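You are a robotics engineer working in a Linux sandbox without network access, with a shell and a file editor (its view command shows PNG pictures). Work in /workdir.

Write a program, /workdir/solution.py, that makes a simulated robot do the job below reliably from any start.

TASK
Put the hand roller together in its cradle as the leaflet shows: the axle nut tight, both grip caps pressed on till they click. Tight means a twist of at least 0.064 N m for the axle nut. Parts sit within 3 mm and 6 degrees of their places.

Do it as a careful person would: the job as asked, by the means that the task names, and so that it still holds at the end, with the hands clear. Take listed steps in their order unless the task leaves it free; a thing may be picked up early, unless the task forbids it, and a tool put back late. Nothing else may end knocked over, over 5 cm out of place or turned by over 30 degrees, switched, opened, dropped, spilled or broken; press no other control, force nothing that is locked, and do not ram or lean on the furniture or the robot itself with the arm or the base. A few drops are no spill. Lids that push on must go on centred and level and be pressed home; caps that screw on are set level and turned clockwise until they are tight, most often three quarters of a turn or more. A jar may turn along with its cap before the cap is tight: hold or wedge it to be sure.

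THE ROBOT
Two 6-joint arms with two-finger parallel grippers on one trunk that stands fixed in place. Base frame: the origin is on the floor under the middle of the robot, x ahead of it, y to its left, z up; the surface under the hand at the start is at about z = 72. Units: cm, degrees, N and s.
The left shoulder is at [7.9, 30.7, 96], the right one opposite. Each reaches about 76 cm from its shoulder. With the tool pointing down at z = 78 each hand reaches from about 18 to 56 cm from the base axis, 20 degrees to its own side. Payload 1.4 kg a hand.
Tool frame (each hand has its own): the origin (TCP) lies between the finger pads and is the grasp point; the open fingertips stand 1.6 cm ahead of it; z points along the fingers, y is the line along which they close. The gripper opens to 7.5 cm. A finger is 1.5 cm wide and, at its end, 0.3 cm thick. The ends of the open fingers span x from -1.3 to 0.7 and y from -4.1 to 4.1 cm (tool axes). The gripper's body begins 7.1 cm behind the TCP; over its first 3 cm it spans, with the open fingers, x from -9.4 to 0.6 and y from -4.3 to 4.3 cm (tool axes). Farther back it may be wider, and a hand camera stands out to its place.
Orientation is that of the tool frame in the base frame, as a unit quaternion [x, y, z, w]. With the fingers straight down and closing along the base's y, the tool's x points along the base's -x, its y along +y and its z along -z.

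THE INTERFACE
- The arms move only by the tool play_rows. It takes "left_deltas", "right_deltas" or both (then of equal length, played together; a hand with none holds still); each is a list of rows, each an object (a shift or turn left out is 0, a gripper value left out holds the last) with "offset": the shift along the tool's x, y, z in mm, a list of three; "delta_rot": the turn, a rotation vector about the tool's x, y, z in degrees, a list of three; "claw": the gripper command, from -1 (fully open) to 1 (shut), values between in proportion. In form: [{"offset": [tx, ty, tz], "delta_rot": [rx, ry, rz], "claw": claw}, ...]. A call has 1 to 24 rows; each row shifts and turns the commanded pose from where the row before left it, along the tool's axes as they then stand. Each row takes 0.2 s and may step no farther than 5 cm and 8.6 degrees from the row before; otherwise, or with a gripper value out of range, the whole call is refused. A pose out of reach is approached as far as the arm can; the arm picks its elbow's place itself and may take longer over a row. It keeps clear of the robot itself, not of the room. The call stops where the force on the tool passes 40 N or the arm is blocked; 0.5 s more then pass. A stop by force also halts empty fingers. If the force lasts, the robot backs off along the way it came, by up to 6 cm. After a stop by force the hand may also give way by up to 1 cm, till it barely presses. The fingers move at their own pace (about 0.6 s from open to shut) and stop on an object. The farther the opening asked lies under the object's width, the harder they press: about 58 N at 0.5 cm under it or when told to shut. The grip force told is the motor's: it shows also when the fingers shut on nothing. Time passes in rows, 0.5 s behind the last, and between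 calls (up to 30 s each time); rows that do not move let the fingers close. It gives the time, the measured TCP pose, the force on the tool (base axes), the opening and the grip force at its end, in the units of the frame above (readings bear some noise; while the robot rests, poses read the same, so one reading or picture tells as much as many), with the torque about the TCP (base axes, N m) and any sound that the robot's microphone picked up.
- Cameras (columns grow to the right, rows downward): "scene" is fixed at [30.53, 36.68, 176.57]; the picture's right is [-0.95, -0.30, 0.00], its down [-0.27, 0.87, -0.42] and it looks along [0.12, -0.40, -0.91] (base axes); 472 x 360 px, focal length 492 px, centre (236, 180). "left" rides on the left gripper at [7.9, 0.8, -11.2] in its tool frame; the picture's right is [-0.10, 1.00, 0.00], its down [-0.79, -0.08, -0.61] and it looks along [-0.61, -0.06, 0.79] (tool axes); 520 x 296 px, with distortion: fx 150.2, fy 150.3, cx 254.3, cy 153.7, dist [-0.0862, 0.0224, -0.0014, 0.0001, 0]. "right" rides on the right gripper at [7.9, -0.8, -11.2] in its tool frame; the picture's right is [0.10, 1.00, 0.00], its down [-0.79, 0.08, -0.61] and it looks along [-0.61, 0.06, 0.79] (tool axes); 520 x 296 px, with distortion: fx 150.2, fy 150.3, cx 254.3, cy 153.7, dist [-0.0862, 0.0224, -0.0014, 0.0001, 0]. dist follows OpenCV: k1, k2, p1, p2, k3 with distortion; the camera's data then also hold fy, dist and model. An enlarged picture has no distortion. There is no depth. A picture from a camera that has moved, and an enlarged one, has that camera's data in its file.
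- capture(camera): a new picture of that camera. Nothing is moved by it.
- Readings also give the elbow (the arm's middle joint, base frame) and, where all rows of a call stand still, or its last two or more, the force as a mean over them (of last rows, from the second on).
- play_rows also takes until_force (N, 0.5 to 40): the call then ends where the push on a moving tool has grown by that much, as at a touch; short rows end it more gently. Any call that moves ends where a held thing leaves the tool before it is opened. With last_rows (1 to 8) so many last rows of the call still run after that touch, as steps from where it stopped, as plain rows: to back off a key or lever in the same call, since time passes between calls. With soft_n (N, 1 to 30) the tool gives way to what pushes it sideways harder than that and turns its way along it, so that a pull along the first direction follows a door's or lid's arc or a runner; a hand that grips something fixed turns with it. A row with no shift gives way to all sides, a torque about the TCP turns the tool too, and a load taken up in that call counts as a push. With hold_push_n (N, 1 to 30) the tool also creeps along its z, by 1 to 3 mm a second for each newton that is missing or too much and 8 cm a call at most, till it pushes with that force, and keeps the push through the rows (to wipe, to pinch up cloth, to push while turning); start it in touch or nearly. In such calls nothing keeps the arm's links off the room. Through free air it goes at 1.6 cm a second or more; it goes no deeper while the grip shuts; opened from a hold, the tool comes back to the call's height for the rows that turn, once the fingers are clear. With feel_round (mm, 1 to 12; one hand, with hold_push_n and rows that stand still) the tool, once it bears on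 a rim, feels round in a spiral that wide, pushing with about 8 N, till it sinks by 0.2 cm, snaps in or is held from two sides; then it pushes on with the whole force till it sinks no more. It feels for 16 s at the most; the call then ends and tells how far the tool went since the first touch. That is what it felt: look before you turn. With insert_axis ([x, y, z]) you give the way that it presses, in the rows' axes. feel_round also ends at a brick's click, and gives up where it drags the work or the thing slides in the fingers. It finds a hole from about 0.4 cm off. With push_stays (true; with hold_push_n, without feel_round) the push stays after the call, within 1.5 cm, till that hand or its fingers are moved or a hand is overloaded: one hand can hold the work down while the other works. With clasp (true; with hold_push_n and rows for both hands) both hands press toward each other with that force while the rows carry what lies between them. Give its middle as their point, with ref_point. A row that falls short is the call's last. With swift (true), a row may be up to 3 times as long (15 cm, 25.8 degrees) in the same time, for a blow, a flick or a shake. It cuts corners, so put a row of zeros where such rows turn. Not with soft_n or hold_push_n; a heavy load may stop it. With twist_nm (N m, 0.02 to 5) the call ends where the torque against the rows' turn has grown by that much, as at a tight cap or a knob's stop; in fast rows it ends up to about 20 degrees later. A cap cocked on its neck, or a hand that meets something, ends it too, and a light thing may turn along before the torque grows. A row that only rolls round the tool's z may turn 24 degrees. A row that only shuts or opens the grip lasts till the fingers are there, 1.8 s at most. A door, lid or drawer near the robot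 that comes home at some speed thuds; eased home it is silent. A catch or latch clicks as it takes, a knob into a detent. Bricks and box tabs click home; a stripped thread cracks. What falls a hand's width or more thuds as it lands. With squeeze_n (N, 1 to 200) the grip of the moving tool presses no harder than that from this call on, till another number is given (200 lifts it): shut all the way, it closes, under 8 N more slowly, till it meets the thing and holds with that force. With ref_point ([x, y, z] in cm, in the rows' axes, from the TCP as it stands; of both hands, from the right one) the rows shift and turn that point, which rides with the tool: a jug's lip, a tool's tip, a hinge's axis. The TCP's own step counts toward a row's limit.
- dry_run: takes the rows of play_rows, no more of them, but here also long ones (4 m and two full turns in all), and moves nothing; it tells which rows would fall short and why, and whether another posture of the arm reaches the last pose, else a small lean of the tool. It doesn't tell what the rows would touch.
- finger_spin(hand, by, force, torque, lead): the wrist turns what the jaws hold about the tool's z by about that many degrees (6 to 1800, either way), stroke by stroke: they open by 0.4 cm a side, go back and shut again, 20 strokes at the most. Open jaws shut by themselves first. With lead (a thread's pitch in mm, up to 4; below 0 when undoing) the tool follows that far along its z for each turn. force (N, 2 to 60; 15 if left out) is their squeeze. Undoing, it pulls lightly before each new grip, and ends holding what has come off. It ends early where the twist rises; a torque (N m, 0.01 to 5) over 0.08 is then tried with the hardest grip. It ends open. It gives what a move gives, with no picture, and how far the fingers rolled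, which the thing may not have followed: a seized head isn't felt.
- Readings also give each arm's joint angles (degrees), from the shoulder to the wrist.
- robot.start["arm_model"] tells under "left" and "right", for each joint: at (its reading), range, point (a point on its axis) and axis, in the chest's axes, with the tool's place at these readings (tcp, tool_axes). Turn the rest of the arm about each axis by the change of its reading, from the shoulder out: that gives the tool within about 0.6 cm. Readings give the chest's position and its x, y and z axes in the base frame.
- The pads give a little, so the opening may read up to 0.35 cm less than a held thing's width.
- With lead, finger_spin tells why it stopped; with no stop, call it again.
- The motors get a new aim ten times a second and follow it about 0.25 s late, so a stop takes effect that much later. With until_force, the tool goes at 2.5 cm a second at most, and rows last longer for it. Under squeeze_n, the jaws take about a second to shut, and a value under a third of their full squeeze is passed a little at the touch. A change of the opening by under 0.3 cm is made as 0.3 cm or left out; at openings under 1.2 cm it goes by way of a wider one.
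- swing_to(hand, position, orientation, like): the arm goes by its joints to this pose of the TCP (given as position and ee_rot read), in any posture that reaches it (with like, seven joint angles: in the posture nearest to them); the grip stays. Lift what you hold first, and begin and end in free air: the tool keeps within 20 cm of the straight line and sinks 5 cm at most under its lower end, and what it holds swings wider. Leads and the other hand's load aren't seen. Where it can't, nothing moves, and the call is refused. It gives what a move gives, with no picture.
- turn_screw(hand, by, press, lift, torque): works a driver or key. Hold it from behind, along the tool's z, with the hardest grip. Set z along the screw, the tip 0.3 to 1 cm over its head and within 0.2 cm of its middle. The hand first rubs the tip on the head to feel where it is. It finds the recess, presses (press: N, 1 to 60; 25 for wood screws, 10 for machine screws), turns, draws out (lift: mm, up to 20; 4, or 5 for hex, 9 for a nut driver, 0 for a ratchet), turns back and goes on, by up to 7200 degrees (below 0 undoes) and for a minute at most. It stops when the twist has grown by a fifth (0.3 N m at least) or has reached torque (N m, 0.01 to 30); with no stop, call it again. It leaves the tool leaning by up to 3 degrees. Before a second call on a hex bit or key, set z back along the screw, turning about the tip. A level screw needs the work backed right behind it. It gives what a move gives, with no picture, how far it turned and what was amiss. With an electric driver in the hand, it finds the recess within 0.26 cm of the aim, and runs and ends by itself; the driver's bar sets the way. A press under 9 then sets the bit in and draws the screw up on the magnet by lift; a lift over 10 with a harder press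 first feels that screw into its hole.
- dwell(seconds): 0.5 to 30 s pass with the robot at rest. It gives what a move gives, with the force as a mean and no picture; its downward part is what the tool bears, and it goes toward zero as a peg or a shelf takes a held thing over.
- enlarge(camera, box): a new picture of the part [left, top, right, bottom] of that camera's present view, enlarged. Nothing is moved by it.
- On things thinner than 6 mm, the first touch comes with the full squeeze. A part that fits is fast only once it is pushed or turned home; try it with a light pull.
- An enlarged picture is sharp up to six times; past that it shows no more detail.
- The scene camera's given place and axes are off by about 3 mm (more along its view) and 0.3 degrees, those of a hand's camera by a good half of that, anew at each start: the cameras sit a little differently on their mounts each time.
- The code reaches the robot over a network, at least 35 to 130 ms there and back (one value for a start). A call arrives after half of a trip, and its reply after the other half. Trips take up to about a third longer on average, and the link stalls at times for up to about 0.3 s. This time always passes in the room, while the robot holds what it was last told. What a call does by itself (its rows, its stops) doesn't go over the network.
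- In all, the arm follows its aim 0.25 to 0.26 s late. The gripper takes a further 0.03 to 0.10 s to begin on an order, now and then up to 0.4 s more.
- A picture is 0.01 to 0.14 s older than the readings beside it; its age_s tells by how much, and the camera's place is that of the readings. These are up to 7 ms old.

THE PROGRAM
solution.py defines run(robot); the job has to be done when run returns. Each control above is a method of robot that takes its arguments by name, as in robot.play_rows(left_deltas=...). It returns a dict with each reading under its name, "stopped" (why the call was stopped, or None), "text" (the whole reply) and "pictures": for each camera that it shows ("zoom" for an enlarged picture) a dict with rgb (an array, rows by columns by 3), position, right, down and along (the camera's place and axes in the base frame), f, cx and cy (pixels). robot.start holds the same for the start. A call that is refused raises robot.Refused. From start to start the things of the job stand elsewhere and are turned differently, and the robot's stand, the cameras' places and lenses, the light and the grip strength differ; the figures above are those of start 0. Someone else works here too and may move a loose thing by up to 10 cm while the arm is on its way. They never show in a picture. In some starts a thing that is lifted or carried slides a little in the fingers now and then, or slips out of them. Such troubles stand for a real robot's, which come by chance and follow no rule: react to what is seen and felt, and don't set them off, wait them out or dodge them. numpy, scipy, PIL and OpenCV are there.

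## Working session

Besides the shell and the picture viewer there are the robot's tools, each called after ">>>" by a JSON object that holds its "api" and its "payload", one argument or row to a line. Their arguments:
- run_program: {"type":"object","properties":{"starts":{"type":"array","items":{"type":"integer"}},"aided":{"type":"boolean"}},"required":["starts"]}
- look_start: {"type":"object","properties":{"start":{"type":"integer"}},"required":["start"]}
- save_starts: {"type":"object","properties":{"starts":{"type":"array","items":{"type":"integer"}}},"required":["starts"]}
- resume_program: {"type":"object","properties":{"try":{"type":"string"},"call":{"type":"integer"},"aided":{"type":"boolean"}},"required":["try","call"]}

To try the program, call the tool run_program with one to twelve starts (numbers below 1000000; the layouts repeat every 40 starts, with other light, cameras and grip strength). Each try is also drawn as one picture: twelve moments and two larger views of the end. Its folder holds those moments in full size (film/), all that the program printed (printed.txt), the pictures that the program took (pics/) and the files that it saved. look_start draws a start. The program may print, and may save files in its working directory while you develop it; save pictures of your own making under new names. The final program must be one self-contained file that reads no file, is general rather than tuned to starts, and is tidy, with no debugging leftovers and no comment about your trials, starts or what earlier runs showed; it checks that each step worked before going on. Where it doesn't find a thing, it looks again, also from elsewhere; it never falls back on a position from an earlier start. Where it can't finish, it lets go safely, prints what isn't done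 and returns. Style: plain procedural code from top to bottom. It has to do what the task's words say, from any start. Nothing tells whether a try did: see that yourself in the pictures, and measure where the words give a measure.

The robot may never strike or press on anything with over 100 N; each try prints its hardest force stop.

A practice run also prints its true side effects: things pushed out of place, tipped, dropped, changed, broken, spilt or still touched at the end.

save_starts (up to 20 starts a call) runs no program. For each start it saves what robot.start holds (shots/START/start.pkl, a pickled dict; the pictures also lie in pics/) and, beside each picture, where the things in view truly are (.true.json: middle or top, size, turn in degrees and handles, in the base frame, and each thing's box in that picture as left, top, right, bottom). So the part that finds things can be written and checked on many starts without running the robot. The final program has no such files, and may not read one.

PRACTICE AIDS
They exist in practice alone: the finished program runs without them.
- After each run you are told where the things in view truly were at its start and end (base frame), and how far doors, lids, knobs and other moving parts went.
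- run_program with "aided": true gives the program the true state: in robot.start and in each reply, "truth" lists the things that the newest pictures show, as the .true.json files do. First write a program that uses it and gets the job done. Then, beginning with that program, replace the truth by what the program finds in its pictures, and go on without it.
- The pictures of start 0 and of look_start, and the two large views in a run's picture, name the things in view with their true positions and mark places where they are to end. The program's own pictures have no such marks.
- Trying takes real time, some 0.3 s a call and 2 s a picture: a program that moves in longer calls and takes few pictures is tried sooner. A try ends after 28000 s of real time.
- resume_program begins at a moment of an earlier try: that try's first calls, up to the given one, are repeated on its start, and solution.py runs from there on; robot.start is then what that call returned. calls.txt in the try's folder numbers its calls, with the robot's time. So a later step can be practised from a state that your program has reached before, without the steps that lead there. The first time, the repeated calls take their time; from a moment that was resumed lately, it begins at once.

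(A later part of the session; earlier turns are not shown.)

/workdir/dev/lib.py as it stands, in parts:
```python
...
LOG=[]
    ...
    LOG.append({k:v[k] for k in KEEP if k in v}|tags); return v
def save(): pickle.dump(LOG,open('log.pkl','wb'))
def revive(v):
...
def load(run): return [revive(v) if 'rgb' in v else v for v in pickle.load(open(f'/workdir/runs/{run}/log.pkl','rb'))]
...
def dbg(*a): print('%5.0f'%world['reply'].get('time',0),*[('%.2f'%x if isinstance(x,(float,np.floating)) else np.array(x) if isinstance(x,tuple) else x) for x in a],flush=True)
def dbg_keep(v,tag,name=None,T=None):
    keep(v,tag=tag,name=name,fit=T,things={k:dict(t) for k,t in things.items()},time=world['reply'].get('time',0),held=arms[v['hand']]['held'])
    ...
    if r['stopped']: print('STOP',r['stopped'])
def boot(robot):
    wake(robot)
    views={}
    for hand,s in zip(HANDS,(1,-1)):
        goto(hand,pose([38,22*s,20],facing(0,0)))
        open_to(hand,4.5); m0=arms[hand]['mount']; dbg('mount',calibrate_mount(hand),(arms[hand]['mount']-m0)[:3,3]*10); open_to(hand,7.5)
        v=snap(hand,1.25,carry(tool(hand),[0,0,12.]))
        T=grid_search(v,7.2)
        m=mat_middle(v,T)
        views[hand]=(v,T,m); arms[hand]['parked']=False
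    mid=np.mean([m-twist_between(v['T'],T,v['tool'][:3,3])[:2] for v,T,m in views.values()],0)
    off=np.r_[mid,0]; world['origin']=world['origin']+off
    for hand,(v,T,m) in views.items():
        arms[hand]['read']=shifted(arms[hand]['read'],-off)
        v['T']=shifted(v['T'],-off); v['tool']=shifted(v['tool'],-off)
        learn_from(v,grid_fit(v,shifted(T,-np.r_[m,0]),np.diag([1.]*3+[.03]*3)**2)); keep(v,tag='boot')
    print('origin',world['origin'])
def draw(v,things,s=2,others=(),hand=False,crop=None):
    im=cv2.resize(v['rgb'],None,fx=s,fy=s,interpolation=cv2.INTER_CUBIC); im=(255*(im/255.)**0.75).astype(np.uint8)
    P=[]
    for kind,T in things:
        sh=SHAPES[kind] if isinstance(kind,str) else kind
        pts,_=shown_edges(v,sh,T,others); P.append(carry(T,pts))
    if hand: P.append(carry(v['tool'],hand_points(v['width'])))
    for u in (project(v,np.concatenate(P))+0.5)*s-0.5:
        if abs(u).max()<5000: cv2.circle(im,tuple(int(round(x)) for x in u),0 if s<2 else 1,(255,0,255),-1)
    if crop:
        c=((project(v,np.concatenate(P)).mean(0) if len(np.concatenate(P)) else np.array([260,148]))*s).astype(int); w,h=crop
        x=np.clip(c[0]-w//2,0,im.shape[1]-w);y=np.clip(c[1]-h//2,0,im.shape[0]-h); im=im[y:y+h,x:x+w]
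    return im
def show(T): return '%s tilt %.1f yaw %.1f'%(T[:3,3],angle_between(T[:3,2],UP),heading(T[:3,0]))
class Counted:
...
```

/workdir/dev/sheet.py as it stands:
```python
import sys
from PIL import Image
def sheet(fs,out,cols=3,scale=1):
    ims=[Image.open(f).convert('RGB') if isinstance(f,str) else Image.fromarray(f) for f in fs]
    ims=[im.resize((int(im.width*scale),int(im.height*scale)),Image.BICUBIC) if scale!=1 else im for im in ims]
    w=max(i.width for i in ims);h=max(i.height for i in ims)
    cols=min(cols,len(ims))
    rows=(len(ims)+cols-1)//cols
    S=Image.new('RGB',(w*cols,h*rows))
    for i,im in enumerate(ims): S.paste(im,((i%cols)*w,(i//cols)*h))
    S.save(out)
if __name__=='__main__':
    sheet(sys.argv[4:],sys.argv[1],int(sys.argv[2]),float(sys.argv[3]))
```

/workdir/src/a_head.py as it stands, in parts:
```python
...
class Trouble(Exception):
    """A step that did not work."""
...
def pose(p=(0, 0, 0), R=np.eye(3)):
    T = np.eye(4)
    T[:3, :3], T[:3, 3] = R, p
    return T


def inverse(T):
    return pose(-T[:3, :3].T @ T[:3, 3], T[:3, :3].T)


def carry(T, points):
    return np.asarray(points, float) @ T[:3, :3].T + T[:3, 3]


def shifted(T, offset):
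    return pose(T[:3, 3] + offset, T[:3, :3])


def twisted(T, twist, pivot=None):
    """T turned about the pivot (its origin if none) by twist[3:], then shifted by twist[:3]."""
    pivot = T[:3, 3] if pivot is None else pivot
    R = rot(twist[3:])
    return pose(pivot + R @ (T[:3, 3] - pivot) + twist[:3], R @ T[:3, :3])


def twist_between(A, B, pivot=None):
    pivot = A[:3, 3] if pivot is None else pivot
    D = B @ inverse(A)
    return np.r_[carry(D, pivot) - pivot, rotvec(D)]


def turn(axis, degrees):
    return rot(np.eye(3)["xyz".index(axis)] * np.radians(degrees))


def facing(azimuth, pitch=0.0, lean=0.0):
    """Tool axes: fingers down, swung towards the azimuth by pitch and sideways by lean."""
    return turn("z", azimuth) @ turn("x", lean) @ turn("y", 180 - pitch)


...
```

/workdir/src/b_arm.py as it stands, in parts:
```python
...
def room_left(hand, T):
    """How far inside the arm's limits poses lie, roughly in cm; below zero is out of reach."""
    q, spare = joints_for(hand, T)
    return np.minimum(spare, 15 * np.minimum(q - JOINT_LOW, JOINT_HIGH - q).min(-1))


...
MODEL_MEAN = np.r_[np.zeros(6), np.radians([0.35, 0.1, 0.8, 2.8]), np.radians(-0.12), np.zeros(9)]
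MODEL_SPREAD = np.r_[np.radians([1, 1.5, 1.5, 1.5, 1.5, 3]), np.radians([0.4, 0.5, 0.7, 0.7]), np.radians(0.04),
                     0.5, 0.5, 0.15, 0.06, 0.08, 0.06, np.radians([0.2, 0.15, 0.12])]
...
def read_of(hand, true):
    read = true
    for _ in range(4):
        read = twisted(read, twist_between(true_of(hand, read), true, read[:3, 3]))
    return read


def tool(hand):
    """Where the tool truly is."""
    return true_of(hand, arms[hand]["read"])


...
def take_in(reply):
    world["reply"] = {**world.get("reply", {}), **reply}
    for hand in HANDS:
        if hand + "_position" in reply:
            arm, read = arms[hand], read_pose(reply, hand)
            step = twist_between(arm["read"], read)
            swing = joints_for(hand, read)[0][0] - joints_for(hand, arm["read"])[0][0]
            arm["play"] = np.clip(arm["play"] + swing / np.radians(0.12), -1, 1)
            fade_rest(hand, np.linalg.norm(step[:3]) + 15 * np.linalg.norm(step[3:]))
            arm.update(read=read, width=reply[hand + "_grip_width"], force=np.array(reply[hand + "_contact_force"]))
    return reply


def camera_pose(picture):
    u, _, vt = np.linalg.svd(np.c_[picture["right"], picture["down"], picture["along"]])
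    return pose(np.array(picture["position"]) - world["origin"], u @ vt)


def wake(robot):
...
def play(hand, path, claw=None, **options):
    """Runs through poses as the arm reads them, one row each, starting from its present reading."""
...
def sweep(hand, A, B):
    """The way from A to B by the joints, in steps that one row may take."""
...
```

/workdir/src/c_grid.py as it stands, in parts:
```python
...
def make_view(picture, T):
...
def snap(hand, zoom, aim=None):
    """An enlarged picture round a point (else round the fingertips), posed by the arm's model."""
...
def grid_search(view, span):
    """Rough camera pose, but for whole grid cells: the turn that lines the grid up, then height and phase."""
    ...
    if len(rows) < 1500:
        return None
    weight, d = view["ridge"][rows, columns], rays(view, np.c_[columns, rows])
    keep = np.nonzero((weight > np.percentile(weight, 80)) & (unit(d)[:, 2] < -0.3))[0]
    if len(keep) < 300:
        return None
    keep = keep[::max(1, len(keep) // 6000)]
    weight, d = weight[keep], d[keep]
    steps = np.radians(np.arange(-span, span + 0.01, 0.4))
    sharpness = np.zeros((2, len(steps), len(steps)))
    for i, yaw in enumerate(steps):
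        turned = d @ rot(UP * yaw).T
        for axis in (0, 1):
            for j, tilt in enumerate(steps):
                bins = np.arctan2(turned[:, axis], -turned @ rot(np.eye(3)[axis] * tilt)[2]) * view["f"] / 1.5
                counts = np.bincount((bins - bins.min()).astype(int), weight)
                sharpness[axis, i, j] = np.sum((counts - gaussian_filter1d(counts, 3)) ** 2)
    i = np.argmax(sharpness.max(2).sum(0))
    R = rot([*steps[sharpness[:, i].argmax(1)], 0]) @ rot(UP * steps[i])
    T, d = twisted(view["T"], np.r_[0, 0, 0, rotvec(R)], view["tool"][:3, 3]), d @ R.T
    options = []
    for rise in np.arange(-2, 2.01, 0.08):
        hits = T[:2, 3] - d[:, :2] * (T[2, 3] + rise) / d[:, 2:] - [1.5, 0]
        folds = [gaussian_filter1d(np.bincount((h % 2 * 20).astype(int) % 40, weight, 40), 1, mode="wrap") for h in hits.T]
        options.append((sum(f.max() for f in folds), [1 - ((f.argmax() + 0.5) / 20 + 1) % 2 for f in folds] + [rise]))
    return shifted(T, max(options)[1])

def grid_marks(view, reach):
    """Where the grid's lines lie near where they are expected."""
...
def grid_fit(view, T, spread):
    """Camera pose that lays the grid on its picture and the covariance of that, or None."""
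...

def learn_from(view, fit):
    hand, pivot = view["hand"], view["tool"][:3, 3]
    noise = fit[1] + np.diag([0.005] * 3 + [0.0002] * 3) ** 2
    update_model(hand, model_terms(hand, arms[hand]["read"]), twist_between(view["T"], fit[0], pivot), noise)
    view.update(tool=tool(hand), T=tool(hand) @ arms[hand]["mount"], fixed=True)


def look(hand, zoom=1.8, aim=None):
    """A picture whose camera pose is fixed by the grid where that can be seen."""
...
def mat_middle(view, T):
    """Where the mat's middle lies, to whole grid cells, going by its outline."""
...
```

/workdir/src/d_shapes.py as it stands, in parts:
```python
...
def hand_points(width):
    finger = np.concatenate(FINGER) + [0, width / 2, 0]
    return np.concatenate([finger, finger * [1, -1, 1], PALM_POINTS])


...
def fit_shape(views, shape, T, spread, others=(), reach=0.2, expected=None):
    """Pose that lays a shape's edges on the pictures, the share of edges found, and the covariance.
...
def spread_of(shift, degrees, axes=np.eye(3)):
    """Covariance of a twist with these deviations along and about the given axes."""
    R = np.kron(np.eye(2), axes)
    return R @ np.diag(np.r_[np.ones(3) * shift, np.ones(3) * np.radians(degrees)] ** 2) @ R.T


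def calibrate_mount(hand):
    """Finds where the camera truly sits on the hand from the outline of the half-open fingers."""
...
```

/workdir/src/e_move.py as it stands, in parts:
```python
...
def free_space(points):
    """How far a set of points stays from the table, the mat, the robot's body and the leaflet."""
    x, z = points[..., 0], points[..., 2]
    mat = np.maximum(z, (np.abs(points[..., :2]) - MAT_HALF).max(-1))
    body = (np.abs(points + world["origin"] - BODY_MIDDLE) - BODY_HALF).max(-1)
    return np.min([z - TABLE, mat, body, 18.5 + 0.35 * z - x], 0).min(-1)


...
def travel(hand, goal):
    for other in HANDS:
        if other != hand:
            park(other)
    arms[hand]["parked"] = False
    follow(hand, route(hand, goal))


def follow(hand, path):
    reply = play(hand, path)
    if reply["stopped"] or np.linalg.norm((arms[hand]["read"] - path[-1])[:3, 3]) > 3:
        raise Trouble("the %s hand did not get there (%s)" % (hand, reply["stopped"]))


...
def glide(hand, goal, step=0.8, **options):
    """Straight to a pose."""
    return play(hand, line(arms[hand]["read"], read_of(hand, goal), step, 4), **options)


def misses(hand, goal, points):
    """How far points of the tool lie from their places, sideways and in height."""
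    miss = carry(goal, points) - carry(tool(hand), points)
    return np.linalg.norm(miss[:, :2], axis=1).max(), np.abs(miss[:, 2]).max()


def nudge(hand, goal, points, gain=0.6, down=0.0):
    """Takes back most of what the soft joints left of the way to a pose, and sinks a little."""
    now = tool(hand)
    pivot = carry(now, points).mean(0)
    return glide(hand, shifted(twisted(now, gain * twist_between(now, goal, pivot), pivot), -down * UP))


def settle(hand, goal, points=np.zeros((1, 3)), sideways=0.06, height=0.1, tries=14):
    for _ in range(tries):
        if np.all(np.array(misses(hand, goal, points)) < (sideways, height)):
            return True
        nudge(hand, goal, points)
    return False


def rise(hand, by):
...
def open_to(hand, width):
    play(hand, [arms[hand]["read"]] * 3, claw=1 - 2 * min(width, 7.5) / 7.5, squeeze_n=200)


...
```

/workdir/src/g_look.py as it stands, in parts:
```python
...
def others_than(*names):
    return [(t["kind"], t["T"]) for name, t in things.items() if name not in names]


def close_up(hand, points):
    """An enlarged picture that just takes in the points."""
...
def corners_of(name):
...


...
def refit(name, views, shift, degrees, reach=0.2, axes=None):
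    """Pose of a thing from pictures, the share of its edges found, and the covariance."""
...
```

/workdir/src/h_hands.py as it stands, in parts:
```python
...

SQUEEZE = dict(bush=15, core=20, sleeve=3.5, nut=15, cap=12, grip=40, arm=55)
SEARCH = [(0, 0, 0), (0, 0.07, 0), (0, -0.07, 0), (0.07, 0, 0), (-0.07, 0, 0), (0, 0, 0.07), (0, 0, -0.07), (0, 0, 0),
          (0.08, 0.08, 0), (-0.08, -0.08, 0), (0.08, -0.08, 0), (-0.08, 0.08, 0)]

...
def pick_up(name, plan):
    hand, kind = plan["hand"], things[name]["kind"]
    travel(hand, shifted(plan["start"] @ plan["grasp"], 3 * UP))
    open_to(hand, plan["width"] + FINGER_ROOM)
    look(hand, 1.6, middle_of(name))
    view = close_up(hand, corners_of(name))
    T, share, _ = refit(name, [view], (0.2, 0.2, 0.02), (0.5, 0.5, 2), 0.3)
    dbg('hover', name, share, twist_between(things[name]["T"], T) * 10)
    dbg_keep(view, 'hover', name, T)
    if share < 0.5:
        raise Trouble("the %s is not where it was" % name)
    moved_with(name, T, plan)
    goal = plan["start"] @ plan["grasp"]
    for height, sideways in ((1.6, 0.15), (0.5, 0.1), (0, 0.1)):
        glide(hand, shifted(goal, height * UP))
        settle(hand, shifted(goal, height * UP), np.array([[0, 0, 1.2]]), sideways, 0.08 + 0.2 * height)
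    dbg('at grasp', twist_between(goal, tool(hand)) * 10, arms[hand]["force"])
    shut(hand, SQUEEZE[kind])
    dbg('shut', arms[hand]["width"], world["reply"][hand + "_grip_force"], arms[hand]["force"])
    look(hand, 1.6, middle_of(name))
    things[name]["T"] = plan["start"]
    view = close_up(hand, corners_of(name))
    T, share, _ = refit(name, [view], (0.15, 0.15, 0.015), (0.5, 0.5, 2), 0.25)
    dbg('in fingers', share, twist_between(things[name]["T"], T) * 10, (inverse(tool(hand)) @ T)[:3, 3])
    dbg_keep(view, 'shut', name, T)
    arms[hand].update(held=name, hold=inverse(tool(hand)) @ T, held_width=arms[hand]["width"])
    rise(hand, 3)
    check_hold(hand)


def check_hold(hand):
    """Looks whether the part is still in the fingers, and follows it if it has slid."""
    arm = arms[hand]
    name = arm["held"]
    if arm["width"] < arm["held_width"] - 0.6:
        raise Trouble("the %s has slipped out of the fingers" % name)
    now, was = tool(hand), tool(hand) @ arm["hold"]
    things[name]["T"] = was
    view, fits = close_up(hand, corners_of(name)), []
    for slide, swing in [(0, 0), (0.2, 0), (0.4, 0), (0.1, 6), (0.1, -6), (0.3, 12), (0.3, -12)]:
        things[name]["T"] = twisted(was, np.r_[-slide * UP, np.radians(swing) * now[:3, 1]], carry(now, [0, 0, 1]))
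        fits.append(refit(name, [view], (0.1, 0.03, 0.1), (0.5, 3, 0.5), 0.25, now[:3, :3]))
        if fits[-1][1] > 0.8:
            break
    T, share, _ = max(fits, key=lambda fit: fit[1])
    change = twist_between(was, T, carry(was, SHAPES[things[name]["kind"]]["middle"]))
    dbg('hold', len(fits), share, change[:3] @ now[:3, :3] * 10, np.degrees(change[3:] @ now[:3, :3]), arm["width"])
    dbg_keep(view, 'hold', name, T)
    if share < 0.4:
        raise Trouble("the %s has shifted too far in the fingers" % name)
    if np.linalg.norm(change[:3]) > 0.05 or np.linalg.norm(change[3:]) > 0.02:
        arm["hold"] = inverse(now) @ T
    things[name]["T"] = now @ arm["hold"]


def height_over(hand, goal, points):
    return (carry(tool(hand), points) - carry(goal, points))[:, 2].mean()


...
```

```bash
cd /workdir; python3 - <<'EOF'
p='src/h_hands.py'; s=open(p).read()
a=s.index('def height_over')
s=s[:a]+'''def heights_over(hand, goal, points):
    return (carry(tool(hand), points) - carry(goal, points))[:, 2]


def lower(hand, goal, points, to, step):
    """Sinks along the vertical through a pose to a height over it; tells whether it got there without catching."""
    lag = -0.5
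    for _ in range(60):
        height = heights_over(hand, goal, points).mean()
        if height < to + 0.06:
            return True
        down = np.clip(height - to, 0.15, step if lag < 0.25 else 0.2)
        nudge(hand, shifted(goal, height * UP), points, 0.35, down)
        sunk = height - heights_over(hand, goal, points).mean()
        lag = max(0.0 if sunk > 0.08 else -0.5, min(lag + down - sunk, 0.3 if sunk > 0.08 else 9))
        dbg('   low %.2f lag %.2f' % (height - sunk, lag), (carry(tool(hand), points) - carry(goal, points))[:, :2].ravel() * 10, arms[hand]["force"])
        if lag > 0.7 or arms[hand]["force"][2] > 6:
            break
    return False


def line_up(hand, goal, points, within):
    for _ in range(3):
        settle(hand, goal, points, within, 0.15)
        look(hand, 1.6)
        if misses(hand, goal, points)[0] < within + 0.02:
            break
    dbg('lined up', misses(hand, goal, points), dbg_frame(hand))


def feed(hand, seat, holes, gates):
    """Takes the held part through its gates: lines up over each, and backs off to try beside it where it catches."""
    arm, middle = arms[hand], carry(seat, holes).mean(0)
    span, offsets = np.linalg.norm(carry(seat, holes)[0] - middle), iter(SEARCH)
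    x, y, swing = next(offsets)
    for entry, passed, within in gates:
        while heights_over(hand, seat @ inverse(arm["hold"]), carry(arm["hold"], holes)).max() > passed + 0.2:
            goal = twisted(seat, np.r_[x, y, 0, 0, 0, swing / max(span, 3)], middle) @ inverse(arm["hold"])
            points = carry(arm["hold"], holes)
            if lower(hand, goal, points, entry + 0.4, 0.6):
                line_up(hand, shifted(goal, (entry + 0.25) * UP), points, within)
                lower(hand, goal, points, passed, 0.2)
            check_hold(hand)
            if heights_over(hand, seat @ inverse(arm["hold"]), carry(arm["hold"], holes)).max() > passed + 0.2:
                dbg('caught at', heights_over(hand, seat @ inverse(arm["hold"]), carry(arm["hold"], holes)))
                x, y, swing = next(offsets, (None, None, None))
                if x is None:
                    raise Trouble("the %s does not go on" % arm["held"])
                glide(hand, shifted(tool(hand), 1.0 * UP))


def slide_home(hand, seat):
    """Opens the fingers a little, and rattles the part between them for as long as it hangs above its seat."""
    arm = arms[hand]
    name = arm["held"]
    things[name]["T"] = tool(hand) @ arm["hold"]
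    open_to(hand, arm["held_width"] + 0.55)
    for _ in range(5):
        if (things[name]["T"] - seat)[2, 3] < 0.35:
            return True
        look(hand, 1.6)
        view = close_up(hand, corners_of(name))
        T, share, _ = refit(name, [view], 0.15, 3, 0.3)
        dbg('hangs?', share, show(T), (T - seat)[2, 3])
        dbg_keep(view, 'hangs', name, T)
        if share < 0.55:
            return True
        things[name]["T"], here = T, arm["read"]
        play(hand, [shifted(here, 0.55 * s * here[:3, 1]) for s in [0.5, 1, 1, 0.5, 0, -0.5, -1, -1, -0.5, 0] * 2])
    return False


def put_on(hand, seat, holes, gates, stop):
    arm = arms[hand]
    travel(hand, shifted(seat @ inverse(arm["hold"]), (gates[0][0] + 1.6) * UP))
    look(hand, 1.6)
    check_hold(hand)
    feed(hand, seat, holes, gates)
    lower(hand, seat @ inverse(arm["hold"]), carry(arm["hold"], holes), stop, 0.5)
    if not slide_home(hand, seat):
        raise Trouble("the %s hangs above its seat" % arm["held"])


def let_go(hand, lift):
    arm = arms[hand]
    open_to(hand, arm["held_width"] + 1.1)
    arm["held"] = None
    rise(hand, lift)
'''
s=s.replace('''SQUEEZE = dict(bush=15,''','''SQUEEZE = dict(bush=30,''')
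s=s.replace('''(0.08, 0.08, 0), (-0.08, -0.08, 0), (0.08, -0.08, 0), (-0.08, 0.08, 0)]''','''(0.08, 0.08, 0), (-0.08, -0.08, 0), (0.08, -0.08, 0), (-0.08, 0.08, 0), (0, 0.14, 0), (0, -0.14, 0), (0, 0, 0)]''')
s=s.replace("refit(name, [view], (0.15, 0.15, 0.015), (0.5, 0.5, 2), 0.25)","refit(name, [view], (0.15, 0.15, 0.04), (0.5, 0.5, 2), 0.25)")
s=s.replace("np.linalg.norm(change[:3]) > 0.05 or np.linalg.norm(change[3:]) > 0.02","np.linalg.norm(change[:3]) > 0.03 or np.linalg.norm(change[3:]) > 0.015")
open(p,'w').write(s)
EOF
cat >> dev/lib.py <<'EOF'
def dbg_frame(hand):
    n=arms[hand]['held']; things[n]['T']=tool(hand)@arms[hand]['hold']; C=corners_of(n)
    v=close_up(hand,np.r_[C,C-2*UP]); F=things['frame']['T']
    G,s,_=fit_shape([v],SHAPES['frame'],F,spread_of((0.15,.15,.05),0.01),others_than('frame','fixtures'),0.25); dbg_keep(v,'gate','frame',G)
    return 'frame seen %s %.2f'%((G-F)[:3,3]*10,s)
EOF
cat > dev/t3.py <<'EOF'
from lib import *
L=load('014_start10'); print(len(L))
EOF
cd dev; python3 t3.py; ls ../runs/014_start10/pics; python3 sheet.py /workdir/pics/a.png 2 1 ../runs/014_start10/pics/*zoom*.png
```

```text
0
000_left.json
000_left.png
000_right.json
000_right.png
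000_scene.json
000_scene.png
003_zoom.json
003_zoom.png
006_zoom.json
006_zoom.png
009_zoom.json
009_zoom.png
012_zoom.json
012_zoom.png
```

View /workdir/pics/a.png

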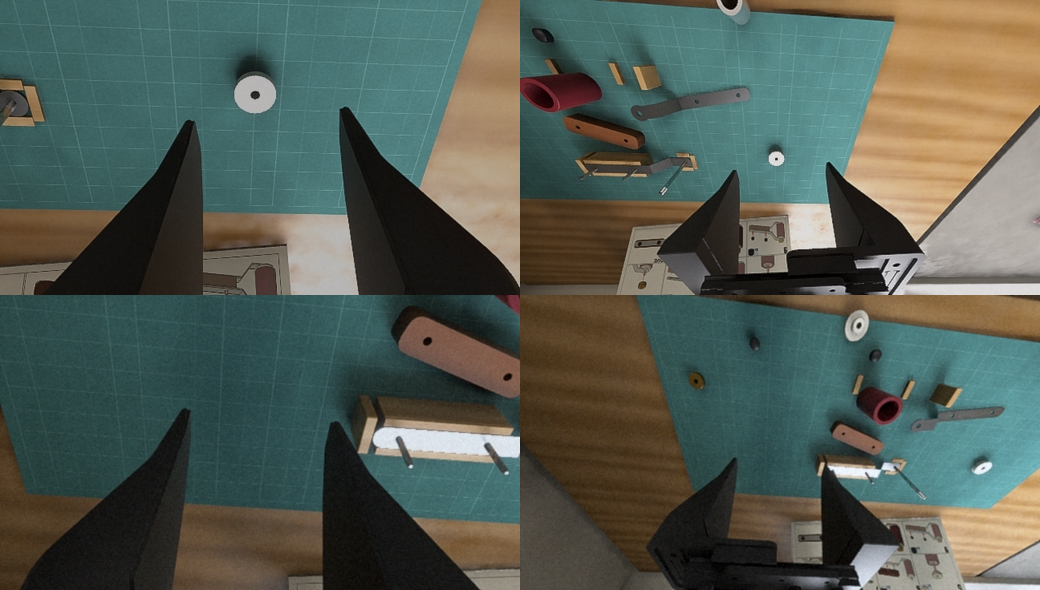

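```bash
cd /workdir/dev; cat ../runs/014_start10/pics/012_zoom.json; echo; cat > t3.py <<'EOF'
from lib import *
import json
from PIL import Image
world['origin']=np.array([42.5,-2,72.6])
for k in (3,6,9,12):
    j=json.load(open('../runs/014_start10/pics/%03d_zoom.json'%k)); j['rgb']=np.array(Image.open('../runs/014_start10/pics/%03d_zoom.png'%k).convert('RGB'))
    T=camera_pose(j); v=make_view(j,T); v['tool']=pose([38-42.5,(22 if k<7 else -22)+2,20],facing(0))
    G=grid_search(v,7.2); m=mat_middle(v,G) if k%6==0 else np.zeros(2)
    print(k,j['f'],m,twist_between(T,G,v['tool'][:3,3])*[1,1,1,57,57,57])
    f=grid_fit(v,shifted(G,-np.r_[m,0]),np.diag([1.]*3+[.03]*3)**2)
    mk=grid_marks(dict(v,T=shifted(G,-np.r_[m,0])),1.5)
    print(f and twist_between(T,f[0],v['tool'][:3,3])*[1,1,1,57,57,57], len(mk[0]),mk[4], np.median(mk[3]))
EOF
python3 t3.py
```

```text
{"position": [30.21, -22.87, 104.33], "right": [-0.0969, 0.9953, 0.0058], "down": [0.781, 0.0724, 0.6204], "along": [0.617, 0.0647, -0.7843], "f": 173.0, "cx": 260.4, "cy": 190.2, "age_s": 0.04}
3 462.9 [0. 0.] [ 0.97 -0.88  0.96 -0.99  3.25  7.16]
[ 0.16 -2.12 -0.24  1.33 -0.15  8.43] 191 259 0.7962053838943606
6 173.0 [0. 0.] [ 0.83  0.62 -0.24 -1.09  1.66  7.16]
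[ 0.13 -0.2  -0.22  1.36 -0.22  8.42] 486 642 0.3127918186510579
9 461.7 [0. 0.] [-0.33 -0.32  0.    0.8  -0.8   0.  ]
[-0.27 -0.1   0.07  0.39 -0.61 -0.27] 261 269 0.7863411184455493
12 173.0 [0. 0.] [-0.32 -0.27 -0.    0.8  -0.8   0.  ]
[-0.27 -0.1   0.08  0.41 -0.6  -0.22] 649 740 0.29822227827264686
```

```bash
cd /workdir; python3 - <<'EOF'
p='src/c_grid.py'; s=open(p).read()
s=s.replace('''    steps = np.radians(np.arange(-span, span + 0.01, 0.4))
    sharpness = np.zeros((2, len(steps), len(steps)))
    for i, yaw in enumerate(steps):''','''    steps, yaws = (np.radians(np.arange(-limit, limit + 0.01, 0.4)) for limit in (span, 2 * span))
    sharpness = np.zeros((2, len(yaws), len(steps)))
    for i, yaw in enumerate(yaws):''')
s=s.replace("@ rot(UP * steps[i])","@ rot(UP * yaws[i])")
s=s.replace('''        learn_from(view, fit)
    return view
''','''        dbg_look(view, fit)
        learn_from(view, fit)
    dbg_unfixed(view)
    return view
''')
open(p,'w').write(s)
p='src/b_arm.py'; s=open(p).read()
s=s.replace("np.radians([1, 1.5, 1.5, 1.5, 1.5, 3])","np.radians([1, 1.5, 1.5, 1.5, 1.5, 4])")
s=s.replace('''    world["reply"] = {**world.get("reply", {}), **reply}
''','''    dbg_reply(reply)
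''')
open(p,'w').write(s)
p='src/g_look.py'; s=open(p).read()
s+='''

# ---------------------------------------------------------------- finding the mat

CRADLED = pose([5.5, 6.0, 0.0], turn("z", -90))


def first_sight(hand):
    """A wide picture, its camera's pose by the mat's grid and outline, and where that puts the mat."""
    side, calibrated = 1 if hand == "left" else -1, False
    arms[hand]["parked"] = False
    for x, y, height in ((38, 22, 20), (42, 14, 17), (34, 26, 17), (46, 24, 19), (40, 30, 15)):
        goal = read_of(hand, pose([x, y * side, height], facing(0)))
        follow(hand, sweep(hand, arms[hand]["read"], goal) + [goal])
        if not calibrated:
            open_to(hand, 4.5)
            calibrated = calibrate_mount(hand)
            open_to(hand, 7.5)
        view = snap(hand, 1.25, carry(tool(hand), [0, 0, 12.0]))
        rough = grid_search(view, 7.2)
        if rough is not None:
            middle = np.r_[mat_middle(view, rough), 0]
            fit = grid_fit(view, shifted(rough, -middle), spread_of(1.0, 2.0))
            if fit is not None:
                return view, fit, middle - twist_between(view["T"], rough, view["tool"][:3, 3])[:3] * [1, 1, 0]
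    raise Trouble("the mat cannot be seen")


def find_mat():
    sights = [first_sight(hand) for hand in HANDS]
    middle = np.mean([sight[2] for sight in sights], 0)
    world["origin"] = world["origin"] + middle
    for hand, (view, fit, _) in zip(HANDS, sights):
        arms[hand]["read"] = shifted(arms[hand]["read"], -middle)
        view.update(T=shifted(view["T"], -middle), tool=shifted(view["tool"], -middle))
        learn_from(view, fit)
        dbg('boot', hand, world["origin"], _ - middle)
    things.update(frame=dict(kind="frame", T=CRADLED), fixtures=dict(kind="fixtures", T=np.eye(4)))


def overview(spots):
    """Pictures from high above these spots of the mat, the nearer hand taking each."""
    views = []
    for hand in sorted(HANDS, key=lambda hand: arms[hand]["parked"]):
        for x, y in spots:
            if (y + world["origin"][1] > 0) != (hand == "left"):
                continue
            target, options = np.array([x, y, 0.0]), []
            for pitch in range(-12, 40, 6):
                for azimuth in range(-45, 46, 15):
                    for distance in (28, 32):
                        R = facing(azimuth, pitch)
                        T = pose(target - R @ (arms[hand]["mount"][:3, 3] + distance * turn("y", -12) @ UP), R)
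                        points = carry(T, hand_points(7.5))
                        if room_left(hand, T) > 1.5 and points[:, 2].min() > 12 and free_space(points) > 2:
                            options.append((abs(pitch + 3) + 0.2 * abs(azimuth) + distance, len(options), T))
            if options:
                travel(hand, min(options)[2])
                views.append(look(hand, 2.1, target))
                dbg_keep(views[-1], 'survey')
    return views
'''
open(p,'w').write(s)
p='dev/lib.py'; s=open(p).read()
a=s.index('def boot'); b=s.index('def draw')
s=s[:a]+'''TRUTH={}
def dbg_reply(reply):
    world["reply"] = {**world.get("reply", {}), **reply}
    for t in reply.get('truth') or []: TRUTH[(t['name'],)+tuple(np.round(np.array(t['centre'][:2])/2))]=t
LOOKS=[]
def dbg_look(view,fit): LOOKS.append(np.r_[world['reply'].get('time',0),twist_between(view["T"], fit[0], view["tool"][:3, 3])*[10,10,10,57,57,57]])
def dbg_unfixed(view):
    if not view['fixed']: dbg('UNFIXED'); dbg_keep(view,'unfixed')
def boot(robot):
    wake(robot); find_mat()
'''+s[b:]
s=s.replace("def save(): pickle.dump(LOG,open('log.pkl','wb'))","def save(): pickle.dump(LOG+[dict(tag='end',truth=list(TRUTH.values()),looks=LOOKS,origin=world['origin'])],open('log.pkl','wb'))")
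open(p,'w').write(s)
EOF
cat > solution.py <<'EOF'
import sys; sys.path.insert(0,'/workdir/dev')
from main1 import *
def main(robot):
    boot(Counted(robot))
    ys=[35,21,7,-7,-21,-35]
    overview([(x,y) for k,y in enumerate(ys) for x in ((-14,3) if k%2 else (3,-14))])
    print(np.array(LOOKS))
def run(robot):
    try: main(robot)
    except Exception: traceback.print_exc(file=sys.stdout)
    save(); print('\n'*40)
EOF
grep -n 'world\["reply"\]' src/*.py
```

```text
src/h_hands.py:32:    dbg('shut', arms[hand]["width"], world["reply"][hand + "_grip_force"], arms[hand]["force"])
```

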